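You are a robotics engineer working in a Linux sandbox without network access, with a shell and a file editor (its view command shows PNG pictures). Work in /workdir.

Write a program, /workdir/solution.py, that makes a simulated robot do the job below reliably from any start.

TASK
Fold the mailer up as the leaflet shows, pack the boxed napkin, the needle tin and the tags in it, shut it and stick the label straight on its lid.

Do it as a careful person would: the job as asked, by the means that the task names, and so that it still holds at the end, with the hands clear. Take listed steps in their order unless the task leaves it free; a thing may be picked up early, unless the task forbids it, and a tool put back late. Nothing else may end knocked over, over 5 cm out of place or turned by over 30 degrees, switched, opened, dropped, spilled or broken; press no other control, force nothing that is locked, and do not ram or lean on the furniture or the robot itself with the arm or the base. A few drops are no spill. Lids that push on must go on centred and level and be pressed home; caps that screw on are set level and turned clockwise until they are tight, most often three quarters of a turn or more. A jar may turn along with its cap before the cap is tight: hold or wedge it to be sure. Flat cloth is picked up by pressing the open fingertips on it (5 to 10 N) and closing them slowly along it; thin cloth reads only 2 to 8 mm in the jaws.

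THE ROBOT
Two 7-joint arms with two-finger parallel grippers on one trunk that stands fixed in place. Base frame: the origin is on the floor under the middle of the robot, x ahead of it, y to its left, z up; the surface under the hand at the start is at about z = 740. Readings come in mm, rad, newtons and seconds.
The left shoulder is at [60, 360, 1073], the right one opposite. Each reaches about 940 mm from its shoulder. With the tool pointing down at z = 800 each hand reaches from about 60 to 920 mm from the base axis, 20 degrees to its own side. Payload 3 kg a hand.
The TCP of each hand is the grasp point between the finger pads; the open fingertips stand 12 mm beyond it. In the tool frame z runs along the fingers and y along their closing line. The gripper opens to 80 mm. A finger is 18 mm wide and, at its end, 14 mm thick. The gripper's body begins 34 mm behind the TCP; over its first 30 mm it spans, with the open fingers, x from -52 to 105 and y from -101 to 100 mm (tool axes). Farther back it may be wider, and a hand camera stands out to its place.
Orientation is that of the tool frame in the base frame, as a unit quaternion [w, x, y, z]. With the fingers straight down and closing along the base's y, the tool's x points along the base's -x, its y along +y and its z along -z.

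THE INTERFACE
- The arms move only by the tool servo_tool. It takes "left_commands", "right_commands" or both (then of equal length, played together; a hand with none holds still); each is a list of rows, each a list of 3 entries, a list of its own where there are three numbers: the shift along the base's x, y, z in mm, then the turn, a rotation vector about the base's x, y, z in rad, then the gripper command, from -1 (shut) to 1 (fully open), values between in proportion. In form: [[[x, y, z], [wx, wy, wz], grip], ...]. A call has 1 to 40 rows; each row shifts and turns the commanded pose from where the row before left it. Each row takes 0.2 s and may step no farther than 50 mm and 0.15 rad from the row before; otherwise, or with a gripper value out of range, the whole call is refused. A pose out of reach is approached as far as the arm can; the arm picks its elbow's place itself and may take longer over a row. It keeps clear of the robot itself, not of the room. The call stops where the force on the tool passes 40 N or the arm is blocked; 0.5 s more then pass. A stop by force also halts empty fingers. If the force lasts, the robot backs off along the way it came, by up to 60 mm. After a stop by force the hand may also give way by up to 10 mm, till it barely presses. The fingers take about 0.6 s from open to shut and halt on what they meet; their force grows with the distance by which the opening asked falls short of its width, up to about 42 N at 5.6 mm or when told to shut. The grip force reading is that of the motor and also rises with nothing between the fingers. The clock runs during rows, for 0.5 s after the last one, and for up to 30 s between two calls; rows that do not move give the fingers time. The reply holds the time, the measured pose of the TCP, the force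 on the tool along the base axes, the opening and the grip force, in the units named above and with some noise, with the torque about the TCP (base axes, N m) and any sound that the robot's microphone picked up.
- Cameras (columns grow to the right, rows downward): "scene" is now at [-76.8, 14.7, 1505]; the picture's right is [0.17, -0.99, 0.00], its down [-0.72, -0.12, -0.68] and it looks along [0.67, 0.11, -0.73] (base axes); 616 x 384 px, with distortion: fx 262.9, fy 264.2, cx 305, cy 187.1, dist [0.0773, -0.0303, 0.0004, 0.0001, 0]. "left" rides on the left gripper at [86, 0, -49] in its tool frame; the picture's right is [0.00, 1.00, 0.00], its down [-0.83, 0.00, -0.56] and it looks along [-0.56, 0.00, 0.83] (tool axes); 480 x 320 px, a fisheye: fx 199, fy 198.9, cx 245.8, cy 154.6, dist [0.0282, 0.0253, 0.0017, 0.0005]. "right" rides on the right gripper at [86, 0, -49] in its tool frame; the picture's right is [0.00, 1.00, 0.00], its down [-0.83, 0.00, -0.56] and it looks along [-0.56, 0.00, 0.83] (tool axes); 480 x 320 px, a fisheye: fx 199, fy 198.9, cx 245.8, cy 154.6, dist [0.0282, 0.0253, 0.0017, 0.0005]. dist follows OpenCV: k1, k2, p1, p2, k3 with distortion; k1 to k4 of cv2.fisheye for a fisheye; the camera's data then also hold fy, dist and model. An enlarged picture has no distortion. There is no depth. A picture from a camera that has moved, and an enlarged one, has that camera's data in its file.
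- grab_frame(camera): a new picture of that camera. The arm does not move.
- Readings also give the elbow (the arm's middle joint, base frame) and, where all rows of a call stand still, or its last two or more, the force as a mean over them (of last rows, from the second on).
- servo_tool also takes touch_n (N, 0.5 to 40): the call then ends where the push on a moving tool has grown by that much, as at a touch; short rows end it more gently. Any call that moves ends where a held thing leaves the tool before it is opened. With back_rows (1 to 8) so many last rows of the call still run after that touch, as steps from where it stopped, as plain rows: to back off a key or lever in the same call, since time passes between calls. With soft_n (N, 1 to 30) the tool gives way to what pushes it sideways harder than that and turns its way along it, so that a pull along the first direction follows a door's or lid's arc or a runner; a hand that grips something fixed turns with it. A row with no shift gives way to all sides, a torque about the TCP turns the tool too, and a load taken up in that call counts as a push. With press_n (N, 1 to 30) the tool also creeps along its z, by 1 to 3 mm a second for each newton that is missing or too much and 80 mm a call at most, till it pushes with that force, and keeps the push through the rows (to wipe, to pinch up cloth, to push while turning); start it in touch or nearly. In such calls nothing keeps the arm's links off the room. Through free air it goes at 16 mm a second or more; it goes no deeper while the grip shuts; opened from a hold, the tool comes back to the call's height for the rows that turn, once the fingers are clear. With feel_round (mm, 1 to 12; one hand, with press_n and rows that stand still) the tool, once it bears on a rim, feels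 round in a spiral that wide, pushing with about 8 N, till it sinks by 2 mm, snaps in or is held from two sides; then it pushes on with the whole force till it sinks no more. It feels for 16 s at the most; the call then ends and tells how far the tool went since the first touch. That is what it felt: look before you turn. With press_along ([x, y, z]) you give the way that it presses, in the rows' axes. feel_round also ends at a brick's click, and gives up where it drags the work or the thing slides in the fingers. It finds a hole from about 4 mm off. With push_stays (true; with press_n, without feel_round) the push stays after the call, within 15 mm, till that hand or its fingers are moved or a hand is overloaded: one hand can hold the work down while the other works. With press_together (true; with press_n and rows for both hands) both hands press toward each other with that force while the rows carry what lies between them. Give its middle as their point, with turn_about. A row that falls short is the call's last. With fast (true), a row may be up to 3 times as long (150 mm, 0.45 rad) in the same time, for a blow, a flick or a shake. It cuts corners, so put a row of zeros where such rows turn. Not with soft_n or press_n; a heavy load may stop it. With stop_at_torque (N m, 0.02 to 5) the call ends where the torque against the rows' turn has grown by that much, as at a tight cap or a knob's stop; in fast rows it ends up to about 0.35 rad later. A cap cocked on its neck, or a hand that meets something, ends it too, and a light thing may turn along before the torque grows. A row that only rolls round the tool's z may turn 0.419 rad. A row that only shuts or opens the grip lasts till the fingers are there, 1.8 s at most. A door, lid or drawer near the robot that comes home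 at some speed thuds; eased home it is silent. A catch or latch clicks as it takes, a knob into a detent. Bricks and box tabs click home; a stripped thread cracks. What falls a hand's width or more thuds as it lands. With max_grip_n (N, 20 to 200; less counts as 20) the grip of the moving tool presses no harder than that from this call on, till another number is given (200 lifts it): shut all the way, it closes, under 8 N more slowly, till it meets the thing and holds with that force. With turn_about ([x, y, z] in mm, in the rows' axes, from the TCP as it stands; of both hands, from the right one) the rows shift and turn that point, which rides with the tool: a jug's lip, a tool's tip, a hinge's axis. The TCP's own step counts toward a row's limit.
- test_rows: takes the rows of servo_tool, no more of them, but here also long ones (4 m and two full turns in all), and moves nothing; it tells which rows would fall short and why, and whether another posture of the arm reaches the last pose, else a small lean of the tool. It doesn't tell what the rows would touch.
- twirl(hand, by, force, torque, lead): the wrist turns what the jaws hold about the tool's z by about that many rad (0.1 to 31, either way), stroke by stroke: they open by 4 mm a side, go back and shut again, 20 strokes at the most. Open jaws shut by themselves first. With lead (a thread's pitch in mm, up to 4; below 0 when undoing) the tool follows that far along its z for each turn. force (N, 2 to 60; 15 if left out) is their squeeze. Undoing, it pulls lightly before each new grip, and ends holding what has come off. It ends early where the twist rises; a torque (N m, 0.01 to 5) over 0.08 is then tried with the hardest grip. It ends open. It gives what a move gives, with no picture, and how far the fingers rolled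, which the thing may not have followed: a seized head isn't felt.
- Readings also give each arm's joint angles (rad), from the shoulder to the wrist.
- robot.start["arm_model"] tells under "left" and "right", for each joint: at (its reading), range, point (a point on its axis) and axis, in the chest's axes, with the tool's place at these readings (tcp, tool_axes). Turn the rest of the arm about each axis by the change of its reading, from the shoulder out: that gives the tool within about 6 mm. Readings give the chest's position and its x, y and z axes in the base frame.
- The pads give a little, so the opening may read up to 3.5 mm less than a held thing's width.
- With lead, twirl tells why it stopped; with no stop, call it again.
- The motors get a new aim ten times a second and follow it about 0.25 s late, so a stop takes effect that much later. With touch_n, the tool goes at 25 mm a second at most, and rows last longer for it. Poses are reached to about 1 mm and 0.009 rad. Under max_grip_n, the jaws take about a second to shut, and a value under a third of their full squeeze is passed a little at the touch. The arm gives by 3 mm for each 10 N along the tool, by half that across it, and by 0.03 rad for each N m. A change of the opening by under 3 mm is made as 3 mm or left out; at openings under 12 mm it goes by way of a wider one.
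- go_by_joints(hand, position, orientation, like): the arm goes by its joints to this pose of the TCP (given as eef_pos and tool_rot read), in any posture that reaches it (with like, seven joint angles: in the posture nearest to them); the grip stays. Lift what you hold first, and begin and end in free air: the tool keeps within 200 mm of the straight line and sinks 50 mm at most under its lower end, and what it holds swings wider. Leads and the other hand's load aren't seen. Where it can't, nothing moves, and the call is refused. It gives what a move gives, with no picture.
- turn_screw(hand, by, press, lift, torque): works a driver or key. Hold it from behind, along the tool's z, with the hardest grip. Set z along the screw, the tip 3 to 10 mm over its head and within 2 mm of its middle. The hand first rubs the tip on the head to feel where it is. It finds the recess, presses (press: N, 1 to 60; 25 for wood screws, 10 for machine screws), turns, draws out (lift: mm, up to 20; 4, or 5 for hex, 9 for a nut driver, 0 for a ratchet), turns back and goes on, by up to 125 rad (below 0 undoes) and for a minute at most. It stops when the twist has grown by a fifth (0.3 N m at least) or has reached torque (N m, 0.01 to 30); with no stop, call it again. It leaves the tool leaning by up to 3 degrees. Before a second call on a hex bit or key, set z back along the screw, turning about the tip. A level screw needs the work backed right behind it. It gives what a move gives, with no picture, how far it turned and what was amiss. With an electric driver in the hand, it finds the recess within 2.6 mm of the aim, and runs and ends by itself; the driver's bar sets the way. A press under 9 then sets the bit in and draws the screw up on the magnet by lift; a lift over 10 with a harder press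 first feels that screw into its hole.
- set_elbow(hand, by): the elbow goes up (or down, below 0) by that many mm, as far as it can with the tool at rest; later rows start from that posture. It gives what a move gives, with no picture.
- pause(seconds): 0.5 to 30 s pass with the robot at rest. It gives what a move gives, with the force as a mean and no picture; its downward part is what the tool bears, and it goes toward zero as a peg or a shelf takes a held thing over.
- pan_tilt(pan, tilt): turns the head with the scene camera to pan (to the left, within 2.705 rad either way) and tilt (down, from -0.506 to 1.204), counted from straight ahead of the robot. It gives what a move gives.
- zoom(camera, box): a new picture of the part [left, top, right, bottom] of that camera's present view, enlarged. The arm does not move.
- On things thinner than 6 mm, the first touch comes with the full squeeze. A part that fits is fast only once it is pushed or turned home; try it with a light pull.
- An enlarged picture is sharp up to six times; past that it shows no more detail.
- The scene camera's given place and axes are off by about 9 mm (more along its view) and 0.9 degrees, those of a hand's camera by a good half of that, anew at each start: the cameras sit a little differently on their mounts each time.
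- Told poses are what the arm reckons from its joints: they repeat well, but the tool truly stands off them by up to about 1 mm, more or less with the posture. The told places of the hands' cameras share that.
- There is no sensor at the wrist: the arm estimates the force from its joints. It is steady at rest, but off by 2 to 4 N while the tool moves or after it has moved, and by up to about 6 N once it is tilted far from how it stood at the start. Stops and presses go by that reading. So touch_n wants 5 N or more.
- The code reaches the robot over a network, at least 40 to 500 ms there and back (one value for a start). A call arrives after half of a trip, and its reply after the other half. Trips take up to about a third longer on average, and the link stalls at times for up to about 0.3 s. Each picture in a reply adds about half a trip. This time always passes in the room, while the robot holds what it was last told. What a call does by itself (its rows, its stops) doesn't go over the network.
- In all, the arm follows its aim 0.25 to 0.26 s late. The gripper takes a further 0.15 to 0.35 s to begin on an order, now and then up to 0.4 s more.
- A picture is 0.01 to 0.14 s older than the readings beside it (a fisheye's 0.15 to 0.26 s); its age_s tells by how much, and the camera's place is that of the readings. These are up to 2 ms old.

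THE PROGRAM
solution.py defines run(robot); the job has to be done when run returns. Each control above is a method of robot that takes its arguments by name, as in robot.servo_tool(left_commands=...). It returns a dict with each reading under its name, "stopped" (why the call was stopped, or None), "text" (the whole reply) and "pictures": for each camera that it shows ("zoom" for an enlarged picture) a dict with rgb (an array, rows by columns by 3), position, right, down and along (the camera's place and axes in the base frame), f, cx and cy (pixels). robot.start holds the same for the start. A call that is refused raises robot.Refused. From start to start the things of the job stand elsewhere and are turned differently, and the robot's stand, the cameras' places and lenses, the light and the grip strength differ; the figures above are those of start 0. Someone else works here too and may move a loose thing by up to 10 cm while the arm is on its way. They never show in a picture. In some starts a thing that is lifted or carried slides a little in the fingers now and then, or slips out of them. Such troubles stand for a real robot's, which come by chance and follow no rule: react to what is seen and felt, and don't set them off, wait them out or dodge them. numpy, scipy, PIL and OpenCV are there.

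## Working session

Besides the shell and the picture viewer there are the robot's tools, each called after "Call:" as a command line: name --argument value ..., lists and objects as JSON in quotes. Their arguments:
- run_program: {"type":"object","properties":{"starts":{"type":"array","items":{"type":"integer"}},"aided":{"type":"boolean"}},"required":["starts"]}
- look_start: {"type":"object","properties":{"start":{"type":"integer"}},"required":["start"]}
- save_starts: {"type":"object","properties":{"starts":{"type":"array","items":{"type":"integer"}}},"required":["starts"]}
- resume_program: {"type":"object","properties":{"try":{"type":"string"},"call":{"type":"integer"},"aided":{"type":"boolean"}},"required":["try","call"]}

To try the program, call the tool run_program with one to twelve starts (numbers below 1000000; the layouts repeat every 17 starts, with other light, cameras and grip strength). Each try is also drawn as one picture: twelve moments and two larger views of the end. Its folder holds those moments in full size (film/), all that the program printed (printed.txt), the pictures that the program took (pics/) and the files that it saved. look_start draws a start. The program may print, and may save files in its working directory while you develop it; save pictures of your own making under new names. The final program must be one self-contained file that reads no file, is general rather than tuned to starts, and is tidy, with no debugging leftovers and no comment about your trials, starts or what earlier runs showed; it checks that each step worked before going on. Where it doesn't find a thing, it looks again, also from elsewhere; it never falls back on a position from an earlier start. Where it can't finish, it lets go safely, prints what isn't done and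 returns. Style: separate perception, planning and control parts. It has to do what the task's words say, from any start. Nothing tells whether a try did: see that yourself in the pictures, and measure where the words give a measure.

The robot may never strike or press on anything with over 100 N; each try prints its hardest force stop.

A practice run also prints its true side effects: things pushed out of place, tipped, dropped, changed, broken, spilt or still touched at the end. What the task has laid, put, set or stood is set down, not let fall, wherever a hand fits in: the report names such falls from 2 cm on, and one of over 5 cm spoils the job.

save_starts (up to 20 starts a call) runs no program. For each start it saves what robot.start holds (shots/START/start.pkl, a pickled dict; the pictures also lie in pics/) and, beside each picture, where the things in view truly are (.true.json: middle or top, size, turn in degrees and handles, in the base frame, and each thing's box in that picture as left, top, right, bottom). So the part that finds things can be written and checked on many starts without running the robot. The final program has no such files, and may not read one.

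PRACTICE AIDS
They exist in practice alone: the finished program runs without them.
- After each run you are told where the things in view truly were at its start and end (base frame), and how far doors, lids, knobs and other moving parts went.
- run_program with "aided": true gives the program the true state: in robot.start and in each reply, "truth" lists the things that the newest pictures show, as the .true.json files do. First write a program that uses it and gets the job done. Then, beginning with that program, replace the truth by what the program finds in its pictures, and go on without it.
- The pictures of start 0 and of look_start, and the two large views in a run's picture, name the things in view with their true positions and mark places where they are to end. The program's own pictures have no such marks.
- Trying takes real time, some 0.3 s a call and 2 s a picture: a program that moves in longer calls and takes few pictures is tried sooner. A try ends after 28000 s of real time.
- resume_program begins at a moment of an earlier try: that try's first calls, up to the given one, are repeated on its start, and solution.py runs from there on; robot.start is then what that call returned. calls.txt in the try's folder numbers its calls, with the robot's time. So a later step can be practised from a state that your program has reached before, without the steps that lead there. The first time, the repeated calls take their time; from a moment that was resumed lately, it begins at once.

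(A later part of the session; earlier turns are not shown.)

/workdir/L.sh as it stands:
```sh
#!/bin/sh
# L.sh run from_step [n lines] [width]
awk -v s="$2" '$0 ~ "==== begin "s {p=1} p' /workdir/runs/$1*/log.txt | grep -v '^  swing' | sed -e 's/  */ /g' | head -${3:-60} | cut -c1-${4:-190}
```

```bash
cd /workdir; ./L.sh 107_start26 lid 130 210
```

```text
==== begin lid
 hover:1580 t1428 l at(-1,-51,175) lag(-1,0,0) F(1,1,0) w24 | napkin(0,0,11)y0.0 le tin(-6,2,27)y1.0 tags(-6,1,43)y0.0
 SEE see:1645 1 (589,204,-70) sup 144 mis 0.06 err[-0.1 -0.9] yaw0.2 
 approach:1588 t1431 l at(0,-52,124) lag(0,0,0) F(-3,0,1) w24 | napkin(3,-1,11)y0.0 le tin(-3,1,27)y1.0 tags(-3,0,43)y0.0
 SEE see:1645 1 (590,204,-71) sup 111 mis 0.20 err[-0.3 -1.5] yaw0.5 
 SEE see:1648 2 (590,202,-71) sup 183 mis 0.09 err[-2. -1.] yaw0.5 
 approach:1590 t1435 l at(0,-52,98) lag(0,0,0) F(0,2,-1) w24 | napkin(2,-1,11)y0.0 le tin(-3,1,27)y1.0 tags(-4,0,43)y0.0
 take_hold:1799 t1436 l at(0,-52,54) lag(0,0,0) F(1,3,0) w24 | napkin(2,-1,11)y0.0 le tin(-3,1,27)y1.0 tags(-4,0,43)y0.0
 pinch:1758 t1438 l at(-1,-51,53) lag(-1,0,0) F(1,4,-1) w2 | napkin(3,0,11)y1.0 le tin(-3,2,27)y2.0 tags(-4,0,43)y1.0
 slide:1793 t1440 l at(26,-70,53) lag(-1,0,0) F(1,1,-1) w2 | napkin(34,-20,11)y1.0 le tin(30,-17,27)y1.0 tags(28,-19,43)y1.0
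 let_go:1763 t1442 l at(-1,-51,53) lag(-1,0,0) F(1,1,-2) w24 | napkin(2,0,11)y1.0 le tin(-4,2,27)y1.0 tags(-4,0,43)y1.0
 let_go:1764 t1444 l at(-1,-51,98) lag(-1,0,0) F(0,0,-2) w24 | napkin(2,0,11)y1.0 le tin(-4,2,27)y1.0 tags(-4,0,43)y1.0
 hover:1567 t1446 l at(0,-52,176) lag(0,0,0) F(-1,3,-1) w24 | napkin(2,0,11)y1.0 le tin(-4,2,27)y1.0 tags(-4,0,43)y1.0
 hover:1580 t1453 l at(-109,110,178) lag(-1,0,0) F(0,3,-2) w0 r at(108,109,178) lag(0,-1,0) F(4,-3,0) w0 | L-88 T66 lw90 rw84 napkin(2,0,11)y1.0 le tin(-4,2,27)y1.0 tags(-4,0,43)y1.0
 SEE see:1645 2 (582,164,-75) sup 301 mis 0.03 err[-3.8 0.7] yaw-0.7 rw111/84 lw91/90 T68/66 L-90/-88
 approach:1588 t1457 l at(-110,110,132) lag(-1,0,0) F(2,2,1) w0 r at(109,111,133) lag(0,1,0) F(3,-2,0) w0 | L-88 T66 lw90 rw84 napkin(-1,0,11)y1.0 le tin(-6,2,27)y1.0 tags(-7,0,43)y1.0
 SEE see:1645 2 (582,164,-75) sup 246 mis 0.06 err[-4.1 0.7] yaw-0.7 rw84/84 lw81/90 T67/66 L-89/-88
 approach:1590 t1460 l at(-109,110,108) lag(0,0,1) F(0,3,-1) w0 r at(109,110,108) lag(0,0,0) F(4,-2,3) w0 | L-88 T66 lw90 rw84 napkin(-1,0,11)y1.0 le tin(-7,2,27)y1.0 tags(-7,0,43)y1.0
 _tip_wings:2233 t1466 l at(-99,110,108) lag(0,0,0) F(2,1,0) w0 r at(99,111,108) lag(0,1,0) F(1,-3,0) w0 | L-87 T66 lw100 rw94 napkin(-1,0,11)y1.0 le tin(-7,2,27)y1.0 tags(-7,0,43)y1.0
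 hover:1567 t1468 l at(-99,110,179) lag(0,0,1) F(0,2,-2) w0 r at(98,110,179) lag(0,0,1) F(4,-2,1) w0 | L-87 T66 lw100 rw94 napkin(-1,0,11)y1.0 le tin(-7,2,27)y1.0 tags(-7,0,43)y1.0
 hover:1573 t1469 l at(-176,130,179) lag(0,0,0) F(1,1,-2) w0 r at(176,90,179) lag(0,0,0) F(2,0,1) w0 | L-87 T66 lw100 rw94 napkin(-1,0,11)y1.0 le tin(-7,2,27)y1.0 tags(-7,0,43)y1.0
 hover:1580 t1474 l at(-1,210,175) lag(-1,0,0) F(1,1,-1) w0 r at(90,0,189) lag(0,0,1) F(5,-4,-1) w66 | L-87 T66 lw100 rw94 napkin(-1,0,11)y1.0 le tin(-7,2,27)y1.0 tags(-7,0,43)y1.0
 SEE see:1645 2 (582,164,-75) sup 224 mis 0.04 err[-3.6 0.6] yaw-0.6 rw99/94 lw103/100 T68/66 L-88/-87
 approach:1588 t1478 l at(-1,210,143) lag(-1,0,0) F(0,0,-1) w0 r at(90,0,103) lag(0,0,0) F(5,-2,1) w66 | L-87 T66 rw94 napkin(-1,0,11)y1.0 le tin(-6,2,27)y1.0 tags(-7,0,43)y1.0
 SEE see:1645 2 (579,162,-74) sup 159 mis 0.16 err[-4.6 4.1] yaw-2.3 rw95/94 T115/66 L-87/-87
 approach:1590 t1482 l at(0,210,118) lag(0,0,0) F(0,2,-2) w0 r at(90,0,78) lag(-1,0,1) F(5,-3,2) w66 | L-87 T66 rw94 napkin(-1,1,11)y1.0 le tin(-7,4,27)y1.0 tags(-7,2,43)y1.0
 bear_down:1750 t1483 r at(90,0,71) lag(0,0,1) F(3,-4,1) w66 | L-87 T66 rw94 napkin(-1,1,11)y1.0 le tin(-7,4,27)y1.0 tags(-7,2,43)y1.0
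 bear_down:1752 t1486 r at(91,-1,64) lag(0,1,3) F(4,-4,5) w66 | L-87 T66 rw94 napkin(-1,1,11)y1.0 le tin(-7,4,27)y1.0 tags(-7,2,43)y1.0
 bear_down:1755 t1487 r at(92,-1,63) lag(0,3,8) F(3,-5,16) w66 | L-87 T66 rw94 napkin(-1,2,11)y1.0 le tin(-6,3,27)y1.0 tags(-7,2,43)y1.0
 lid:2244 t1491 l at(-1,164,109) lag(-1,1,1) F(-2,2,1) w0 | L-90 T96 lw100 rw94 napkin(-1,2,11)y1.0 le tin(-6,3,27)y1.0 tags(-7,2,43)y1.0
 lid:2245 t1501 l at(-2,-59,103) lag(-2,0,1) F(-1,0,1) w0 | L60 T79 lw100 rw94 napkin(-1,2,11)y1.0 le tin(-6,3,27)y1.0 tags(-7,2,43)y1.0
 lid:2247 t1505 l at(-1,-1,212) lag(-1,1,1) F(0,2,0) w0 | L8 T68 rw94 napkin(-1,2,11)y1.0 le tin(-6,3,27)y1.0 tags(-7,2,43)y1.0
 lid:2251 t1520 l at(-1,-68,70) lag(-1,1,1) F(-2,3,0) w0 | L63 T106 lw100 rw94 napkin(-1,2,11)y0.0 le tin(-5,4,27)y1.0 tags(-7,3,43)y0.0
 lid:2252 t1524 l at(-1,-79,26) lag(-1,0,1) F(0,3,-1) w0 | L87 T92 rw94 napkin(-1,2,11)y0.0 le tin(-5,4,27)y1.0 tags(-7,3,43)y0.0
 lid:2253 t1527 l at(-1,-78,19) lag(-1,1,3) F(-1,-1,6) w0 | L91 T89 rw94 napkin(-1,2,11)y0.0 le tin(-5,4,27)y1.0 tags(-7,3,43)y0.0
 lid:2255 t1533 l at(-1,-79,36) lag(-1,0,0) F(2,2,0) w0 | L91 T89 rw94 napkin(-1,2,11)y0.0 le tin(-5,4,27)y1.0 tags(-7,3,43)y0.0
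 lid:2256 t1536 l at(-1,-79,111) lag(-1,0,0) F(1,1,-2) w0 | L91 T89 rw94 napkin(-1,2,11)y0.0 le tin(-5,4,27)y1.0 tags(-7,3,43)y0.0
 hover:1567 t1538 l at(-1,-79,176) lag(-1,0,1) F(2,2,-2) w0 r at(93,-3,188) lag(0,0,0) F(5,-4,-1) w66 | L90 T89 rw94 napkin(-1,2,11)y1.0 le tin(-7,4,27)y2.0 tags(-7,3,43)y1.0
 hover:1573 t1539 l at(-79,-58,176) lag(-2,0,0) F(0,3,-1) w0 r at(169,-25,188) lag(0,0,0) F(5,-3,-1) w66 | L90 T89 lw100 napkin(-1,2,11)y1.0 le tin(-7,4,27)y2.0 tags(-7,3,43)y1.0
 hover:1580 t1547 l at(-190,0,175) lag(0,0,0) F(1,3,-1) w0 | L90 T89 lw100 napkin(-1,2,11)y1.0 le tin(-7,4,27)y2.0 tags(-7,3,43)y1.0
 LIKE lid:2259 lid [10] true 90 {'90': -50, '65': -494, '40': -439, '10': 0, '-88': -5110}
 TROUBLE ('the lid has not stayed shut',) ['perform:2399', 'lid:2260'] F89.7 B90.3 L90 T89 lo90 lt79 li100 lfe90 lbe90 lw100 ro90 rt81 ri98 rfe90 rbe90 rw94
 withdraw:1769 t1549 l at(-190,0,175) lag(0,0,0) F(1,3,-1) w0 r at(439,-266,280) lag(0,0,0) F(2,-1,0) w66 | L90 T89 lw100 napkin(-1,2,11)y1.0 le tin(-7,4,27)y2.0 tags(-7,3,43)y1.0
 hover:1580 t1557 l at(-90,30,261) lag(0,0,0) F(-1,2,-2) w0 | L90 T89 lw100 napkin(-1,2,11)y1.0 le tin(-7,4,27)y2.0 tags(-7,3,43)y1.0
 SEE reassess:1725 2 (582,166,-76) sup 274 mis 0.09 err[-1.7 0.9] yaw-0.7 
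 LIKE reassess:1727 lid [90] true 90 {'90': 0, '65': -1090, '40': -3127, '10': -6366, '-30': -13925, '-88': -16411}
 SEE reassess:1725 2 (582,166,-76) sup 274 mis 0.09 err[-1.7 0.9] yaw-0.7 
 LIKE reassess:1727 lid [90] true 90 {'90': 0, '65': -1090, '40': -3127, '10': -6365, '-30': -13932, '-88': -16413}
 hover:1580 t1569 l at(-1,210,175) lag(-1,0,0) F(-1,1,-2) w0 r at(90,0,188) lag(0,0,0) F(4,-3,1) w66 | L90 T89 rw94 napkin(1,1,11)y1.0 le tin(-4,3,27)y2.0 tags(-5,2,43)y1.0
 SEE see:1645 2 (582,165,-76) sup 258 mis 0.04 err[-3. 1.2] yaw-0.8 rw90/94 T75/89 L91/90
 approach:1588 t1573 l at(-1,209,143) lag(-1,0,1) F(-1,2,0) w0 r at(91,0,102) lag(1,0,0) F(4,-1,2) w66 | L90 T89 rw94 napkin(0,1,11)y1.0 le tin(-6,3,27)y2.0 tags(-6,2,43)y1.0
 SEE see:1645 2 (581,163,-76) sup 203 mis 0.04 err[-4.2 1.8] yaw-1.0 rw90/94 T71/89 L96/90
 approach:1590 t1577 l at(-1,210,118) lag(-1,0,0) F(1,2,0) w0 r at(90,0,77) lag(0,0,0) F(3,-2,2) w66 | L90 T89 rw94 napkin(0,2,11)y1.0 le tin(-6,3,27)y2.0 tags(-6,2,43)y1.0
 bear_down:1750 t1578 r at(91,0,70) lag(0,0,0) F(3,-2,3) w66 | L90 T89 rw94 napkin(0,2,11)y1.0 le tin(-6,3,27)y2.0 tags(-6,2,43)y1.0
 bear_down:1752 t1580 r at(92,-1,63) lag(0,0,2) F(2,-3,7) w66 | L90 T89 rw94 napkin(0,2,11)y1.0 le tin(-6,4,27)y2.0 tags(-6,2,43)y1.0
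 bear_down:1755 t1582 r at(93,-1,63) lag(0,2,8) F(2,-2,18) w66 | L90 T89 rw94 napkin(0,2,12)y1.0 le tin(-5,4,28)y2.0 tags(-5,2,44)y1.0
 lid:2244 t1586 l at(0,163,109) lag(0,0,1) F(1,3,-1) w0 | L90 T89 rw94 napkin(0,2,12)y1.0 le tin(-5,4,28)y2.0 tags(-5,2,44)y1.0
 lid:2245 t1596 l at(0,-59,103) lag(0,1,1) F(-1,3,0) w0 | L90 T89 rw94 napkin(0,2,11)y1.0 le tin(-5,4,27)y2.0 tags(-5,2,43)y1.0
 lid:2247 t1600 l at(0,-1,212) lag(0,1,0) F(0,3,-1) w0 | L90 T89 rw94 napkin(0,2,11)y1.0 le tin(-5,3,27)y2.0 tags(-5,2,43)y1.0
 lid:2251 t1615 l at(0,-68,70) lag(0,1,1) F(0,3,-1) w0 | L90 T89 rw94 napkin(0,2,11)y1.0 le tin(-5,3,27)y2.0 tags(-5,2,43)y1.0
 lid:2252 t1620 l at(1,-79,25) lag(1,0,0) F(-1,1,1) w0 | L90 T89 rw94 napkin(1,1,11)y1.0 le tin(-5,3,27)y2.0 tags(-5,2,43)y1.0
 lid:2253 t1622 l at(2,-78,19) lag(2,1,3) F(-3,2,5) w0 | L91 T89 rw94 napkin(1,1,11)y0.0 le tin(-5,3,27)y1.0 tags(-5,2,43)y0.0
 lid:2255 t1629 l at(1,-79,36) lag(1,0,0) F(-1,1,0) w0 | L91 T89 rw94 napkin(1,1,11)y0.0 le tin(-5,3,27)y1.0 tags(-5,2,43)y0.0
 lid:2256 t1631 l at(1,-80,110) lag(1,0,0) F(-1,2,0) w0 | L91 T89 rw94 napkin(1,1,11)y1.0 le tin(-5,3,27)y2.0 tags(-5,2,43)y1.0
 hover:1567 t1633 l at(0,-79,176) lag(0,0,0) F(1,3,-2) w0 r at(93,-4,188) lag(0,0,0) F(5,-3,-1) w66 | L91 T89 rw94 napkin(1,1,11)y1.0 le tin(-5,3,27)y2.0 tags(-5,2,43)y1.0
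 hover:1573 t1634 l at(-77,-60,176) lag(1,0,0) F(-1,1,1) w0 r at(171,-22,189) lag(1,0,0) F(5,-3,0) w66 | L91 T89 lw100 napkin(1,1,11)y1.0 le tin(-5,3,27)y2.0 tags(-5,2,43)y1.0
 hover:1580 t1640 l at(-190,0,175) lag(0,0,0) F(0,1,0) w0 | L91 T89 lw100 napkin(1,1,11)y1.0 le tin(-5,3,27)y2.0 tags(-5,2,43)y1.0
 LIKE lid:2259 lid [10] true 91 {'90': -6, '65': -451, '40': -453, '10': 0, '-88': -5112}
 TROUBLE ('the lid has not stayed shut',) ['perform:2399', 'lid:2260'] F89.9 B90.3 L91 T89 lo90 lt79 li100 lfe90 lbe90 lw100 ro90 rt81 ri98 rfe90 rbe90 rw94
 withdraw:1769 t1643 l at(-190,0,175) lag(0,0,0) F(0,1,0) w0 r at(446,-256,280) lag(0,0,0) F(5,-1,-1) w66 | L91 T89 lw100 napkin(1,1,11)y1.0 le tin(-5,3,27)y2.0 tags(-5,2,43)y1.0
 hover:1580 t1649 l at(-90,30,260) lag(0,0,0) F(0,4,0) w0 | L91 T89 lw100 napkin(1,1,11)y1.0 le tin(-5,3,27)y2.0 tags(-5,2,43)y1.0
 SEE reassess:1725 2 (582,166,-76) sup 278 mis 0.06 err[-2. 1.7] yaw-0.7 
 LIKE reassess:1727 lid [90] true 91 {'90': 0, '65': -1123, '40': -3181, '10': -6464, '-30': -13935, '-88': -16580}
 SEE reassess:1725 2 (582,166,-76) sup 277 mis 0.06 err[-2. 1.8] yaw-0.7 
 LIKE reassess:1727 lid [90] true 91 {'90': 0, '65': -1115, '40': -3164, '10': -6451, '-30': -13926, '-88': -16567}
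 hover:1580 t1661 l at(0,210,175) lag(0,0,0) F(-1,0,0) w0 r at(90,0,189) lag(0,0,1) F(4,-4,2) w66 | L91 T89 rw94 napkin(2,1,11)y1.0 le tin(-4,2,27)y2.0 tags(-4,1,43)y1.0
 SEE see:1645 2 (582,164,-76) sup 271 mis 0.05 err[-3.4 2.1] yaw-0.9 rw90/94 T75/89 L91/91
 approach:1588 t1665 l at(0,210,143) lag(0,0,0) F(0,3,-1) w0 r at(90,1,103) lag(-1,1,1) F(4,-3,2) w66 | L91 T89 rw94 napkin(1,1,11)y1.0 le tin(-5,3,27)y2.0 tags(-6,2,43)y1.0
 SEE see:1645 2 (581,163,-76) sup 207 mis 0.04 err[-4.9 2.8] yaw-1.0 rw90/94 T72/89 L94/91
 approach:1590 t1669 l at(0,210,118) lag(0,1,0) F(-1,2,1) w0 r at(90,0,78) lag(-1,0,1) F(3,-3,1) w66 | L91 T89 rw94 napkin(0,1,11)y1.0 le tin(-6,3,27)y2.0 tags(-6,2,43)y1.0
 bear_down:1750 t1670 r at(91,0,71) lag(0,0,1) F(5,-4,2) w66 | L91 T89 rw94 napkin(0,1,11)y1.0 le tin(-6,3,27)y2.0 tags(-6,2,43)y1.0
 bear_down:1752 t1672 r at(91,-1,64) lag(0,0,2) F(4,-4,5) w66 | L91 T89 rw94 napkin(0,1,11)y1.0 le tin(-6,3,27)y2.0 tags(-6,2,43)y1.0
 bear_down:1755 t1674 r at(92,-1,63) lag(0,2,8) F(4,-4,17) w66 | L91 T89 rw94 napkin(0,1,12)y1.0 le tin(-6,4,28)y2.0 tags(-6,2,44)y1.0
 lid:2244 t1678 l at(1,163,109) lag(1,0,1) F(-2,2,0) w0 | L90 T89 rw94 napkin(0,1,11)y1.0 le tin(-6,4,27)y2.0 tags(-6,2,43)y1.0
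 lid:2245 t1688 l at(1,-59,102) lag(1,1,1) F(0,1,-2) w0 | L90 T89 rw94 napkin(0,1,11)y1.0 le tin(-6,4,27)y2.0 tags(-6,2,43)y1.0
 lid:2247 t1692 l at(1,-1,213) lag(1,0,1) F(-1,3,0) w0 | L90 T89 rw94 napkin(0,1,11)y1.0 le tin(-6,4,27)y2.0 tags(-6,2,43)y1.0
 lid:2251 t1706 l at(1,-68,70) lag(1,1,1) F(0,1,-1) w0 | L90 T89 rw94 napkin(0,1,11)y1.0 le tin(-6,4,27)y2.0 tags(-6,2,43)y1.0
 lid:2252 t1711 l at(2,-79,25) lag(2,0,0) F(1,0,0) w0 | L90 T89 rw94 napkin(0,1,11)y1.0 le tin(-6,4,27)y2.0 tags(-6,2,43)y1.0
 lid:2253 t1713 l at(2,-78,19) lag(2,1,3) F(-2,0,6) w0 | L91 T89 rw94 napkin(0,1,11)y1.0 le tin(-6,4,27)y2.0 tags(-6,2,43)y1.0
 lid:2255 t1720 l at(1,-79,37) lag(1,1,0) F(0,4,0) w0 | L91 T89 rw94 napkin(0,1,11)y1.0 le tin(-6,4,27)y2.0 tags(-6,2,43)y1.0
 lid:2256 t1722 l at(1,-79,111) lag(1,0,1) F(0,3,1) w0 | L91 T89 rw94 napkin(0,1,11)y1.0 le tin(-6,4,27)y2.0 tags(-6,2,43)y1.0
 hover:1567 t1724 l at(1,-79,175) lag(1,0,0) F(1,6,-1) w0 r at(93,-4,188) lag(0,0,0) F(5,-3,-2) w66 | L91 T89 rw94 napkin(0,1,11)y1.0 le tin(-6,4,27)y2.0 tags(-6,2,43)y1.0
 hover:1573 t1726 l at(-77,-59,176) lag(1,1,1) F(2,2,1) w0 r at(170,-23,189) lag(0,-1,0) F(4,-2,0) w66 | L91 T89 lw100 napkin(0,1,11)y1.0 le tin(-6,4,27)y2.0 tags(-6,2,43)y1.0
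 hover:1580 t1732 l at(-190,0,175) lag(0,0,0) F(-1,1,0) w0 | L91 T89 lw100 napkin(0,1,11)y1.0 le tin(-6,4,27)y2.0 tags(-6,2,43)y1.0
 LIKE lid:2259 lid [10] true 91 {'90': -6, '65': -465, '40': -486, '10': 0, '-88': -5108}
 TROUBLE ('the lid has not stayed shut',) ['perform:2399', 'lid:2260'] F89.9 B90.2 L91 T89 lo90 lt79 li100 lfe90 lbe90 lw100 ro90 rt81 ri98 rfe90 rbe90 rw94
 withdraw:1769 t1736 l at(-190,0,175) lag(0,0,0) F(0,1,-2) w0 r at(445,-256,280) lag(0,0,0) F(3,-2,0) w66 | L91 T89 lw100 napkin(0,1,11)y1.0 le tin(-6,4,27)y2.0 tags(-6,2,43)y1.0
 hover:1580 t1744 l at(-90,30,260) lag(0,0,0) F(0,1,-1) w0 | L91 T89 lw100 napkin(0,1,11)y1.0 le tin(-6,4,27)y2.0 tags(-6,2,43)y1.0
 SEE reassess:1725 2 (582,165,-76) sup 270 mis 0.07 err[-1.4 1.4] yaw-0.5 
 LIKE reassess:1727 lid [90] true 91 {'90': 0, '65': -1119, '40': -3152, '10': -6410, '-30': -13904, '-88': -16529}
 SEE reassess:1725 2 (582,165,-77) sup 271 mis 0.07 err[-1.4 1.4] yaw-0.5 
 LIKE reassess:1727 lid [90] true 91 {'90': 0, '65': -1120, '40': -3147, '10': -6403, '-30': -13907, '-88': -16528}
 hover:1580 t1756 l at(0,210,175) lag(0,0,0) F(-2,2,-1) w0 r at(90,0,188) lag(-1,0,0) F(5,-2,1) w66 | L91 T89 rw94 napkin(2,1,11)y1.0 le tin(-4,3,27)y2.0 tags(-5,1,43)y1.0
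 SEE see:1645 2 (582,164,-76) sup 247 mis 0.07 err[-2.8 2. ] yaw-0.7 rw90/94 T81/89 L86/91
 approach:1588 t1760 l at(0,209,143) lag(0,0,0) F(1,1,0) w0 r at(90,0,103) lag(0,0,1) F(4,-4,0) w66 | L91 T89 rw94 napkin(0,1,11)y1.0 le tin(-6,4,27)y2.0 tags(-6,2,43)y1.0
 SEE see:1645 2 (582,163,-76) sup 200 mis 0.04 err[-4. 2.4] yaw-0.9 rw90/94 T72/89 L95/91
 approach:1590 t1763 l at(0,210,118) lag(0,0,0) F(1,3,-2) w0 r at(91,0,77) lag(0,0,0) F(3,-3,1) w66 | L91 T89 rw94 napkin(0,1,11)y1.0 le tin(-6,4,27)y2.0 tags(-6,2,43)y1.0
 bear_down:1750 t1764 r at(91,0,71) lag(0,0,0) F(3,-2,1) w66 | L91 T89 rw94 napkin(0,1,11)y1.0 le tin(-6,4,27)y2.0 tags(-6,2,43)y1.0
 bear_down:1752 t1767 r at(92,-2,63) lag(0,0,2) F(2,-5,6) w66 | L91 T89 rw94 napkin(0,1,11)y1.0 le tin(-6,4,27)y2.0 tags(-6,2,43)y1.0
 bear_down:1755 t1768 r at(93,-2,63) lag(0,2,8) F(1,-3,15) w66 | L91 T89 rw94 napkin(0,1,12)y1.0 le tin(-6,4,28)y2.0 tags(-6,2,44)y1.0
 lid:2244 t1772 l at(1,163,109) lag(1,0,1) F(1,1,-2) w0 | L91 T89 rw94 napkin(0,1,11)y1.0 le tin(-6,4,27)y2.0 tags(-6,2,43)y1.0
 lid:2245 t1782 l at(0,-58,103) lag(0,1,2) F(1,2,-2) w0 | L90 T89 rw94 napkin(0,1,11)y1.0 le tin(-6,4,27)y2.0 tags(-6,2,43)y1.0
 lid:2247 t1786 l at(0,-1,212) lag(0,0,1) F(-1,3,0) w0 | L90 T89 rw94 napkin(0,1,11)y1.0 le tin(-6,4,27)y2.0 tags(-6,2,43)y1.0
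 lid:2251 t1801 l at(0,-68,69) lag(0,0,1) F(0,4,-1) w0 | L90 T89 rw94 napkin(0,1,11)y1.0 le tin(-6,4,27)y2.0 tags(-6,2,43)y1.0
 lid:2252 t1805 l at(0,-79,26) lag(0,0,1) F(-1,1,-2) w0 | L90 T89 rw94 napkin(0,1,11)y1.0 le tin(-6,4,27)y2.0 tags(-6,2,43)y1.0
 lid:2253 t1808 l at(0,-78,19) lag(0,2,3) F(-3,0,5) w0 | L91 T89 rw94 napkin(0,1,11)y1.0 le tin(-6,4,27)y2.0 tags(-6,2,43)y1.0
 lid:2255 t1814 l at(0,-79,36) lag(0,0,0) F(1,3,0) w0 | L91 T89 rw94 napkin(-3,1,11)y0.0 le tin(-7,3,27)y1.0 tags(-8,1,43)y0.0
 lid:2256 t1817 l at(1,-79,111) lag(1,0,0) F(1,2,-2) w0 | L91 T89 rw94 napkin(-3,1,11)y0.0 le tin(-7,3,27)y1.0 tags(-9,1,43)y0.0
 hover:1567 t1819 l at(0,-79,176) lag(0,1,0) F(0,2,-2) w0 r at(93,-4,188) lag(1,-1,-1) F(5,-3,-1) w66 | L91 T89 rw94 napkin(-3,1,11)y0.0 le tin(-7,3,27)y1.0 tags(-9,1,43)y0.0
 hover:1573 t1820 l at(-77,-60,175) lag(0,0,0) F(0,2,-3) w0 r at(170,-23,188) lag(0,-1,0) F(3,-1,-2) w66 | L91 T89 lw100 napkin(-3,1,11)y0.0 le tin(-7,3,27)y1.0 tags(-9,1,43)y0.0
 hover:1580 t1826 l at(-190,0,175) lag(0,0,0) F(0,1,0) w0 | L91 T89 lw100 napkin(-3,1,11)y0.0 le tin(-7,3,27)y1.0 tags(-9,1,43)y0.0
 LIKE lid:2259 lid [90] true 91 {'90': 0, '65': -478, '40': -496, '10': -22, '-88': -5136}
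 SEE see:1645 1 (582,167,-76) sup 120 mis 0.00 err[-1.8 0.4] yaw0.2 
 LIKE confirm:1714 lid [90] true 91 {'90': 0, '40': -1397, '10': -1785, '-30': -4078, '-88': -6701}
== lid t1833.5 r771 (582,167,-76) L91 T89 lw100 napkin(1,0,11)y0.0 le tin(-3,2,27)y1.0 tags(-5,0,43)y0.0
==== begin lay_label
 hover:1580 t1840 r at(663,-176,250) lag(-1,-1,0) F(-1,-4,-1) w80 | L91 rw94 napkin(1,0,11)y0.0 le tin(-3,2,27)y1.0 tags(-5,0,43)y0.0
 FIND _spot:1671 label (724,-175,77) score 0.82 err[1.7 0.1] yaw0.1 z81 0.0s
 FIND _spot:1672 label (724,-174,77) score 0.81 err[ 1.4 -0.1] yaw-0.3 z81 0.0s
 FIND _spot:1673 label (724,-174,77) score 0.81 err[ 1.4 -0.1] yaw-0.3 z81 0.0s
```

View /workdir/runs/107_start26/film.png

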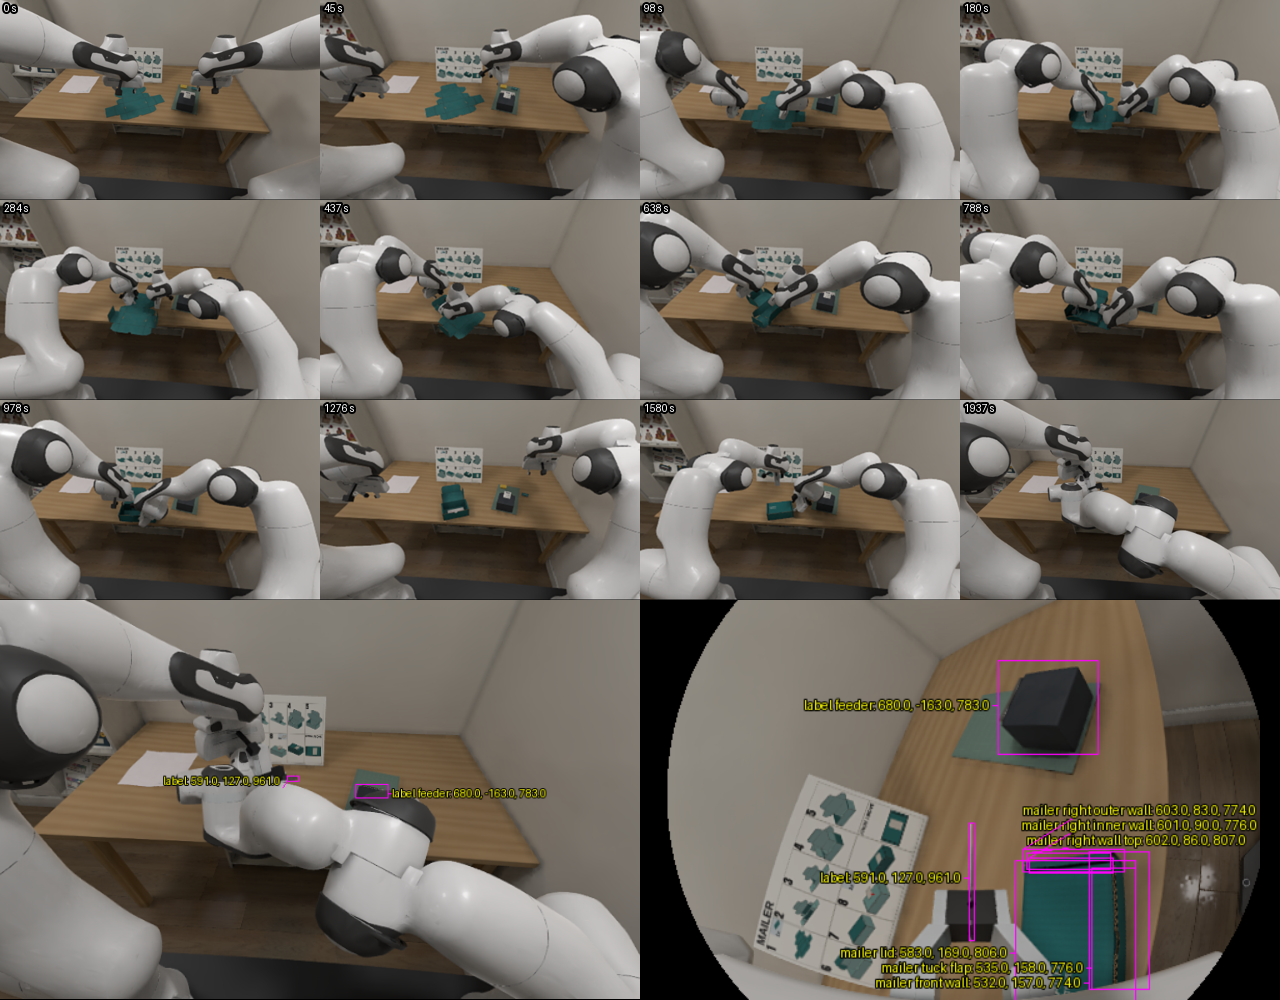

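```bash
cd /workdir && for d in runs/106_* runs/107_*; do echo $d $(grep -E '^end' $d/log.txt | cut -c1-12) $(stat -c '%w %y' $d/log.txt | cut -c12-19,48-56); done; nproc; free -g; uptime; ./L.sh 107_start26 lay_label 100 230; grep -n swing runs/107_start26/log.txt | tail -12
```

```text
runs/106_start18 end r3056 F8 23:14:0900:05:05.
runs/106_start20 end r3080 F8 23:14:0800:05:28.
runs/106_start21 end r2978 F8 23:14:4300:04:21.
runs/106_start25 end r2825 F9 23:14:4100:01:46.
runs/106_start26 end r3363 F9 23:14:0600:10:09.
runs/106_start31 end r2978 F8 23:14:0600:03:44.
runs/107_start26 end r1058 F8 00:18:0801:10:30.
2
               total        used        free      shared  buff/cache   available
Mem:               3           0           3           0           0           3
Swap:              0           0           0
 01:12:38 up 14:48,  0 users,  load average: 0.23, 0.06, 0.02
==== begin lay_label
 hover:1580 t1840 r at(663,-176,250) lag(-1,-1,0) F(-1,-4,-1) w80 | L91 rw94 napkin(1,0,11)y0.0 le tin(-3,2,27)y1.0 tags(-5,0,43)y0.0
 FIND _spot:1671 label (724,-175,77) score 0.82 err[1.7 0.1] yaw0.1 z81 0.0s
 FIND _spot:1672 label (724,-174,77) score 0.81 err[ 1.4 -0.1] yaw-0.3 z81 0.0s
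 FIND _spot:1673 label (724,-174,77) score 0.81 err[ 1.4 -0.1] yaw-0.3 z81 0.0s
 hover:1580 t1846 r at(-1,0,175) lag(-1,0,0) F(-5,1,0) w36 | L91 rw94 napkin(1,0,11)y0.0 le tin(-3,2,27)y1.0 tags(-5,0,43)y0.0
 FIND still_there:1699 label (723,-174,78) score 0.80 err[ 1.1 -0.5] yaw-0.6 z81 0.0s
 _take_label:2279 t1850 r at(-1,0,219) lag(0,0,-1) F(-4,1,-1) w36 | L91 rw94 napkin(1,0,11)y0.0 le tin(-3,2,27)y1.0 tags(-5,0,43)y0.0
 _take_label:2281 t1856 r at(-5,-62,82) lag(1,0,0) F(-7,0,1) w36 | rw94 napkin(1,0,11)y0.0 le tin(-3,2,27)y1.0 tags(-5,0,43)y0.0
 _take_label:2282 t1858 r at(-7,-27,81) lag(0,0,0) F(-7,1,1) w36 | L91 rw94 napkin(1,0,11)y0.0 le tin(-3,2,27)y1.0 tags(-5,0,43)y0.0
 _take_label:2283 t1866 r at(-6,-27,87) lag(0,0,3) F(-8,3,6) w6 | L91 rw94 napkin(1,0,11)y0.0 le tin(-3,2,27)y1.0 tags(-5,0,43)y0.0
 _take_label:2286 t1868 r at(-6,-23,103) lag(0,0,0) F(-7,1,-2) w0 | L91 rw94 napkin(1,0,11)y0.0 le tin(-3,2,27)y1.0 tags(-5,0,43)y0.0
 _take_label:2287 t1871 r at(-7,-16,148) lag(0,1,0) F(-7,1,-2) w0 | L91 rw94 napkin(1,0,11)y0.0 le tin(-3,2,27)y1.0 tags(-5,0,43)y0.0
 _take_label:2288 t1873 r at(-7,-16,208) lag(0,1,-1) F(-7,0,-1) w0 | L91 rw94 napkin(1,0,11)y0.0 le tin(-3,2,27)y1.0 tags(-5,0,43)y0.0
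 _line_up:2294 t1874 r at(378,67,227) lag(0,-1,0) F(6,-3,-1) w0 | rw94 napkin(1,0,11)y0.0 le tin(-3,2,27)y1.0 tags(-5,0,43)y0.0
 TROUBLE ('go_by_joints was refused: it found no way there; nothing moved',) ['perform:2399', 'lay_label:2316', '_line_up:2295', '_swing:2270', 'swing:1497', 'call:1373'] F89.8 B90.2 L91 T89 lo90 lt79 li100 lfe90 lbe90 lw100 ro90 
 TROUBLE ('go_by_joints was refused: it found no way there; nothing moved',) ['lay_label:2316', '_line_up:2295', '_swing:2270', 'swing:1506', 'swing:1497', 'call:1373'] F89.8 B90.2 L91 T89 lo90 lt79 li100 lfe90 lbe90 lw100 ro90 rt
 _line_up:2296 t1883 r at(13,-3,136) lag(0,0,-1) F(1,-3,1) w0 | L91 T89 lw100 rw94 napkin(1,0,11)y0.0 le tin(-3,2,27)y1.0 tags(-5,0,43)y0.0 label(20,17,113)y-1.0t47
 TROUBLE ('go_by_joints was refused: it found no way there; nothing moved',) ['perform:2399', 'lay_label:2316', '_line_up:2297', 'swing:1497', 'call:1373'] F89.8 B90.2 L91 T89 lo90 lt79 li100 lfe90 lbe90 lw100 ro90 rt81 ri98 rfe90
 TROUBLE ('go_by_joints was refused: it found no way there; nothing moved',) ['perform:2399', 'lay_label:2316', '_line_up:2297', 'swing:1506', 'swing:1497', 'call:1373'] F89.8 B90.2 L91 T89 lo90 lt79 li100 lfe90 lbe90 lw100 ro90 r
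 TROUBLE ('go_by_joints was refused: it found no way there; nothing moved',) ['lay_label:2316', '_line_up:2297', 'swing:1506', 'swing:1506', 'swing:1497', 'call:1373'] F89.8 B90.2 L91 T89 lo90 lt79 li100 lfe90 lbe90 lw100 ro90 rt8
 TROUBLE ('go_by_joints was refused: it found no way there; nothing moved',) ['_line_up:2297', 'swing:1506', 'swing:1506', 'swing:1505', 'swing:1497', 'call:1373'] F89.8 B90.2 L91 T89 lo90 lt79 li100 lfe90 lbe90 lw100 ro90 rt81 ri
 withdraw:1769 t1890 l at(-148,29,215) lag(0,0,0) F(0,2,-1) w0 r at(14,-3,136) lag(0,0,0) F(1,-2,0) w0 | L91 T89 lw100 rw94 napkin(1,0,11)y0.0 le tin(-3,2,27)y1.0 tags(-5,0,43)y0.0 label(21,17,113)y-1.0t47
 ! withdraw:1775 ['stopped in row 9 (right hand): the force on the tool passed its limit at 46 N (the readings are from after the stop) (hand on the other arm); the comm']
 STOP withdraw:1775 stopped in row 9 (right hand): the force on the tool passed its limit 
 ! withdraw:1775 ['stopped in row 19 (right hand): the force on the tool passed its limit at 40 N (the readings are from after the stop) (hand on the other arm); the com']
 STOP withdraw:1775 stopped in row 19 (right hand): the force on the tool passed its limit
 TROUBLE ('a move was stopped: stopped in row 9 (right hand): the force on the tool passed its limit at 46 N (the readings are from after the stop) (hand on the other arm); the commanded pose is now the measured one',) ['perform:2
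 withdraw:1775 t1901 r at(25,-6,196) lag(0,0,0) F(4,-4,-1) w0 | L91 T89 lw100 rw94 napkin(1,0,11)y0.0 le tin(-3,2,27)y1.0 tags(-5,0,43)y0.0 label(36,14,174)y-2.0t49
 withdraw:1769 t1902 l at(-145,30,233) lag(-1,0,0) F(0,1,-2) w0 r at(25,-6,194) lag(-1,0,-2) F(1,-2,-1) w0 | L91 T89 lw100 rw94 napkin(1,0,11)y0.0 le tin(-3,2,27)y1.0 tags(-5,0,43)y0.0 label(34,13,172)y-2.0t49
 TROUBLE ('a hand was held back',) ['perform:2396', 'withdraw:1775', 'rise:1489', 'go:1469'] F89.8 B90.2 L91 T89 lo90 lt79 li100 lfe90 lbe90 lw100 ro90 rt81 ri98 rfe90 rbe90 rw94
 withdraw:1775 t1904 r at(33,-9,228) lag(7,-3,-19) F(5,4,-36) w0 | L91 T89 rw94 napkin(1,0,11)y0.0 le tin(-3,2,27)y1.0 tags(-5,0,43)y0.0 label(46,9,207)y-4.0t51
 withdraw:1769 t1906 l at(-141,30,253) lag(2,-1,4) F(4,-4,11) w0 r at(34,-11,221) lag(1,-2,-6) F(-4,3,-11) w0 | L91 T89 rw94 napkin(1,0,11)y0.0 le tin(-3,2,27)y1.0 tags(-5,0,43)y0.0 label(45,8,199)y-3.0t51
 withdraw:1775 t1908 r at(37,-12,234) lag(4,-3,-13) F(1,5,-28) w0 | L91 T89 rw94 napkin(1,0,11)y0.0 le tin(-3,2,27)y1.0 tags(-5,0,43)y0.0 label(49,6,212)y-4.0t51
 _line_up:2296 t1912 r at(13,-4,136) lag(0,-1,-1) F(1,-1,-2) w0 | L91 T89 lw100 rw94 napkin(1,0,11)y0.0 le tin(-3,2,27)y1.0 tags(-5,0,43)y0.0 label(21,16,113)y0.0t47
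 TROUBLE ('go_by_joints was refused: it found no way there; nothing moved',) ['perform:2399', 'lay_label:2316', '_line_up:2297', 'swing:1497', 'call:1373'] F89.8 B90.2 L91 T89 lo90 lt79 li100 lfe90 lbe90 lw100 ro90 rt81 ri98 rfe90
 TROUBLE ('go_by_joints was refused: it found no way there; nothing moved',) ['perform:2399', 'lay_label:2316', '_line_up:2297', 'swing:1505', 'swing:1497', 'call:1373'] F89.8 B90.2 L91 T89 lo90 lt79 li100 lfe90 lbe90 lw100 ro90 r
 TROUBLE ('go_by_joints was refused: it found no way there; nothing moved',) ['lay_label:2316', '_line_up:2297', 'swing:1505', 'swing:1506', 'swing:1497', 'call:1373'] F89.8 B90.2 L91 T89 lo90 lt79 li100 lfe90 lbe90 lw100 ro90 rt8
 TROUBLE ('go_by_joints was refused: it found no way there; nothing moved',) ['_line_up:2297', 'swing:1505', 'swing:1506', 'swing:1506', 'swing:1497', 'call:1373'] F89.8 B90.2 L91 T89 lo90 lt79 li100 lfe90 lbe90 lw100 ro90 rt81 ri
FAILED lay_label
 withdraw:1769 t1916 l at(-106,30,258) lag(0,0,0) F(1,2,-1) w0 r at(14,-4,136) lag(0,0,0) F(1,-1,-1) w0 | L91 T89 lw100 rw94 napkin(1,0,11)y0.0 le tin(-3,2,27)y1.0 tags(-5,0,43)y0.0 label(21,17,113)y-1.0t47
 ! withdraw:1775 ['stopped in row 9 (right hand): the force on the tool passed its limit at 44 N (the readings are from after the stop) (hand on the other arm); the comm']
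 STOP withdraw:1775 stopped in row 9 (right hand): the force on the tool passed its limit 
 ! withdraw:1775 ['stopped in row 14 (left hand): the force on the tool passed its limit at 40 N (the readings are from after the stop); the commanded pose is now the me']
 STOP withdraw:1775 stopped in row 14 (left hand): the force on the tool passed its limit 
 TROUBLE ('a move was stopped: stopped in row 9 (right hand): the force on the tool passed its limit at 44 N (the readings are from after the stop) (hand on the other arm); the commanded pose is now the measured one',) ['leave:241
 withdraw:1775 t1927 r at(17,-8,208) lag(0,0,0) F(-1,-3,-2) w0 | L91 T89 lw100 rw94 napkin(1,0,11)y0.0 le tin(-3,2,27)y1.0 tags(-5,0,43)y0.0 label(26,12,185)y-1.0t49
 withdraw:1769 t1928 l at(-108,32,261) lag(0,0,0) F(0,3,-1) w0 r at(18,-8,206) lag(1,0,-1) F(0,-3,-1) w0 | L91 T89 lw100 rw94 napkin(1,0,11)y0.0 le tin(-3,2,27)y1.0 tags(-5,0,43)y0.0 label(27,12,184)y-1.0t49
 withdraw:1775 t1930 r at(21,-9,238) lag(4,-1,-7) F(7,-5,-16) w0 | L91 T89 lw100 rw94 napkin(1,0,11)y0.0 le tin(-3,2,27)y1.0 tags(-5,0,43)y0.0 label(31,11,215)y0.0t50
 TROUBLE ('go_by_joints was refused: it found no way there; nothing moved',) ['leave:2414', 'put_back:1785', 'swing:1497', 'call:1373'] F89.8 B90.2 L91 T89 lo90 lt79 li100 lfe90 lbe90 lw100 ro90 rt81 ri98 rfe90 rbe90 rw94
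 TROUBLE ('go_by_joints was refused: it found no way there; nothing moved',) ['leave:2414', 'put_back:1785', 'swing:1505', 'swing:1497', 'call:1373'] F89.8 B90.2 L91 T89 lo90 lt79 li100 lfe90 lbe90 lw100 ro90 rt81 ri98 rfe90 rbe90
 TROUBLE ('go_by_joints was refused: it found no way there; nothing moved',) ['leave:2414', 'put_back:1785', 'swing:1505', 'swing:1505', 'swing:1497', 'call:1373'] F89.8 B90.2 L91 T89 lo90 lt79 li100 lfe90 lbe90 lw100 ro90 rt81 ri
 TROUBLE ('go_by_joints was refused: it found no way there; nothing moved',) ['put_back:1785', 'swing:1505', 'swing:1505', 'swing:1505', 'swing:1497', 'call:1373'] F89.8 B90.2 L91 T89 lo90 lt79 li100 lfe90 lbe90 lw100 ro90 rt81 ri
 withdraw:1769 t1932 l at(589,281,268) lag(0,0,0) F(3,0,-1) w0 r at(578,145,237) lag(0,0,-1) F(-3,-5,-1) w0 | L91 T89 lw100 rw94 napkin(1,0,11)y0.0 le tin(-3,2,27)y1.0 tags(-5,0,43)y0.0 label(30,11,214)y-1.0t49
 withdraw:1775 t1933 r at(578,143,242) lag(0,-2,-3) F(-1,-6,-8) w0 | L91 T89 lw100 rw94 napkin(1,0,11)y0.0 le tin(-3,2,27)y1.0 tags(-5,0,43)y0.0 label(32,11,219)y-1.0t49
 ! hover:1573 ['stopped in row 2 (right hand): the force on the tool passed its limit at 44 N (the readings are from after the stop) (hand on the other arm); the comm']
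 STOP hover:1573 stopped in row 2 (right hand): the force on the tool passed its limit 
 ! hover:1573 ['stopped in row 2 (right hand): the force on the tool passed its limit at 41 N (the readings are from after the stop) (hand on the other arm); the comm']
 STOP hover:1573 stopped in row 2 (right hand): the force on the tool passed its limit 
 ! hover:1573 ['stopped in row 2 (right hand): the force on the tool passed its limit at 42 N (the readings are from after the stop) (hand on the other arm); the comm']
 STOP hover:1573 stopped in row 2 (right hand): the force on the tool passed its limit 
 TROUBLE ('a move was stopped: stopped in row 2 (right hand): the force on the tool passed its limit at 42 N (the readings are from after the stop) (hand on the other arm); the commanded pose is now the measured one',) ['leave:241
 hover:1573 t1937 l at(586,282,274) lag(0,0,0) F(2,-2,0) w0 r at(570,133,244) lag(0,0,0) F(-4,0,0) w0 | L91 T89 lw100 rw94 napkin(1,0,11)y0.0 le tin(-3,2,27)y1.0 tags(-5,0,43)y0.0 label(41,-1,221)y-1.0t51
end r1058 F89.8 B90.2 L91 T89 lo90 lt79 li100 lfe90 lbe90 lw100 ro90 rt81 ri98 rfe90 rbe90 rw94 napkin(1,0,11)y0.0 le tin(-3,2,27)y1.0 tags(-5,0,43)y0.0 label(41,-1,221)y0.0t52
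183:  TROUBLE ('go_by_joints was refused: it found no way there; nothing moved',) ['_line_up:2297', 'swing:1506', 'swing:1506', 'swing:1505', 'swing:1497', 'call:1373'] F89.8 B90.2 L91 T89 lo90 lt79 li100 lfe90 lbe90 lw100 ro90 rt81 ri98 rfe90 rbe90 rw94
196:  swing _swing:2270 r t1910 (575,162,971) [ 1.4  1.2 -0.7  1.  -0.5  1.6 -0.3]
198:  TROUBLE ('go_by_joints was refused: it found no way there; nothing moved',) ['perform:2399', 'lay_label:2316', '_line_up:2297', 'swing:1497', 'call:1373'] F89.8 B90.2 L91 T89 lo90 lt79 li100 lfe90 lbe90 lw100 ro90 rt81 ri98 rfe90 rbe90 rw94
199:  TROUBLE ('go_by_joints was refused: it found no way there; nothing moved',) ['perform:2399', 'lay_label:2316', '_line_up:2297', 'swing:1505', 'swing:1497', 'call:1373'] F89.8 B90.2 L91 T89 lo90 lt79 li100 lfe90 lbe90 lw100 ro90 rt81 ri98 rfe90 rbe90 rw94
200:  swing _line_up:2297 l t1913 (585,290,1007) [0.1 0.1 0.  2.1 0.  1.1 0.9]
201:  TROUBLE ('go_by_joints was refused: it found no way there; nothing moved',) ['lay_label:2316', '_line_up:2297', 'swing:1505', 'swing:1506', 'swing:1497', 'call:1373'] F89.8 B90.2 L91 T89 lo90 lt79 li100 lfe90 lbe90 lw100 ro90 rt81 ri98 rfe90 rbe90 rw94
202:  swing _line_up:2297 l t1915 (587,277,1010) [0.1 0.1 0.  2.1 0.  1.1 1. ]
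203:  TROUBLE ('go_by_joints was refused: it found no way there; nothing moved',) ['_line_up:2297', 'swing:1505', 'swing:1506', 'swing:1506', 'swing:1497', 'call:1373'] F89.8 B90.2 L91 T89 lo90 lt79 li100 lfe90 lbe90 lw100 ro90 rt81 ri98 rfe90 rbe90 rw94
214:  TROUBLE ('go_by_joints was refused: it found no way there; nothing moved',) ['leave:2414', 'put_back:1785', 'swing:1497', 'call:1373'] F89.8 B90.2 L91 T89 lo90 lt79 li100 lfe90 lbe90 lw100 ro90 rt81 ri98 rfe90 rbe90 rw94
215:  TROUBLE ('go_by_joints was refused: it found no way there; nothing moved',) ['leave:2414', 'put_back:1785', 'swing:1505', 'swing:1497', 'call:1373'] F89.8 B90.2 L91 T89 lo90 lt79 li100 lfe90 lbe90 lw100 ro90 rt81 ri98 rfe90 rbe90 rw94
216:  TROUBLE ('go_by_joints was refused: it found no way there; nothing moved',) ['leave:2414', 'put_back:1785', 'swing:1505', 'swing:1505', 'swing:1497', 'call:1373'] F89.8 B90.2 L91 T89 lo90 lt79 li100 lfe90 lbe90 lw100 ro90 rt81 ri98 rfe90 rbe90 rw94
217:  TROUBLE ('go_by_joints was refused: it found no way there; nothing moved',) ['put_back:1785', 'swing:1505', 'swing:1505', 'swing:1505', 'swing:1497', 'call:1373'] F89.8 B90.2 L91 T89 lo90 lt79 li100 lfe90 lbe90 lw100 ro90 rt81 ri98 rfe90 rbe90 rw94
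```

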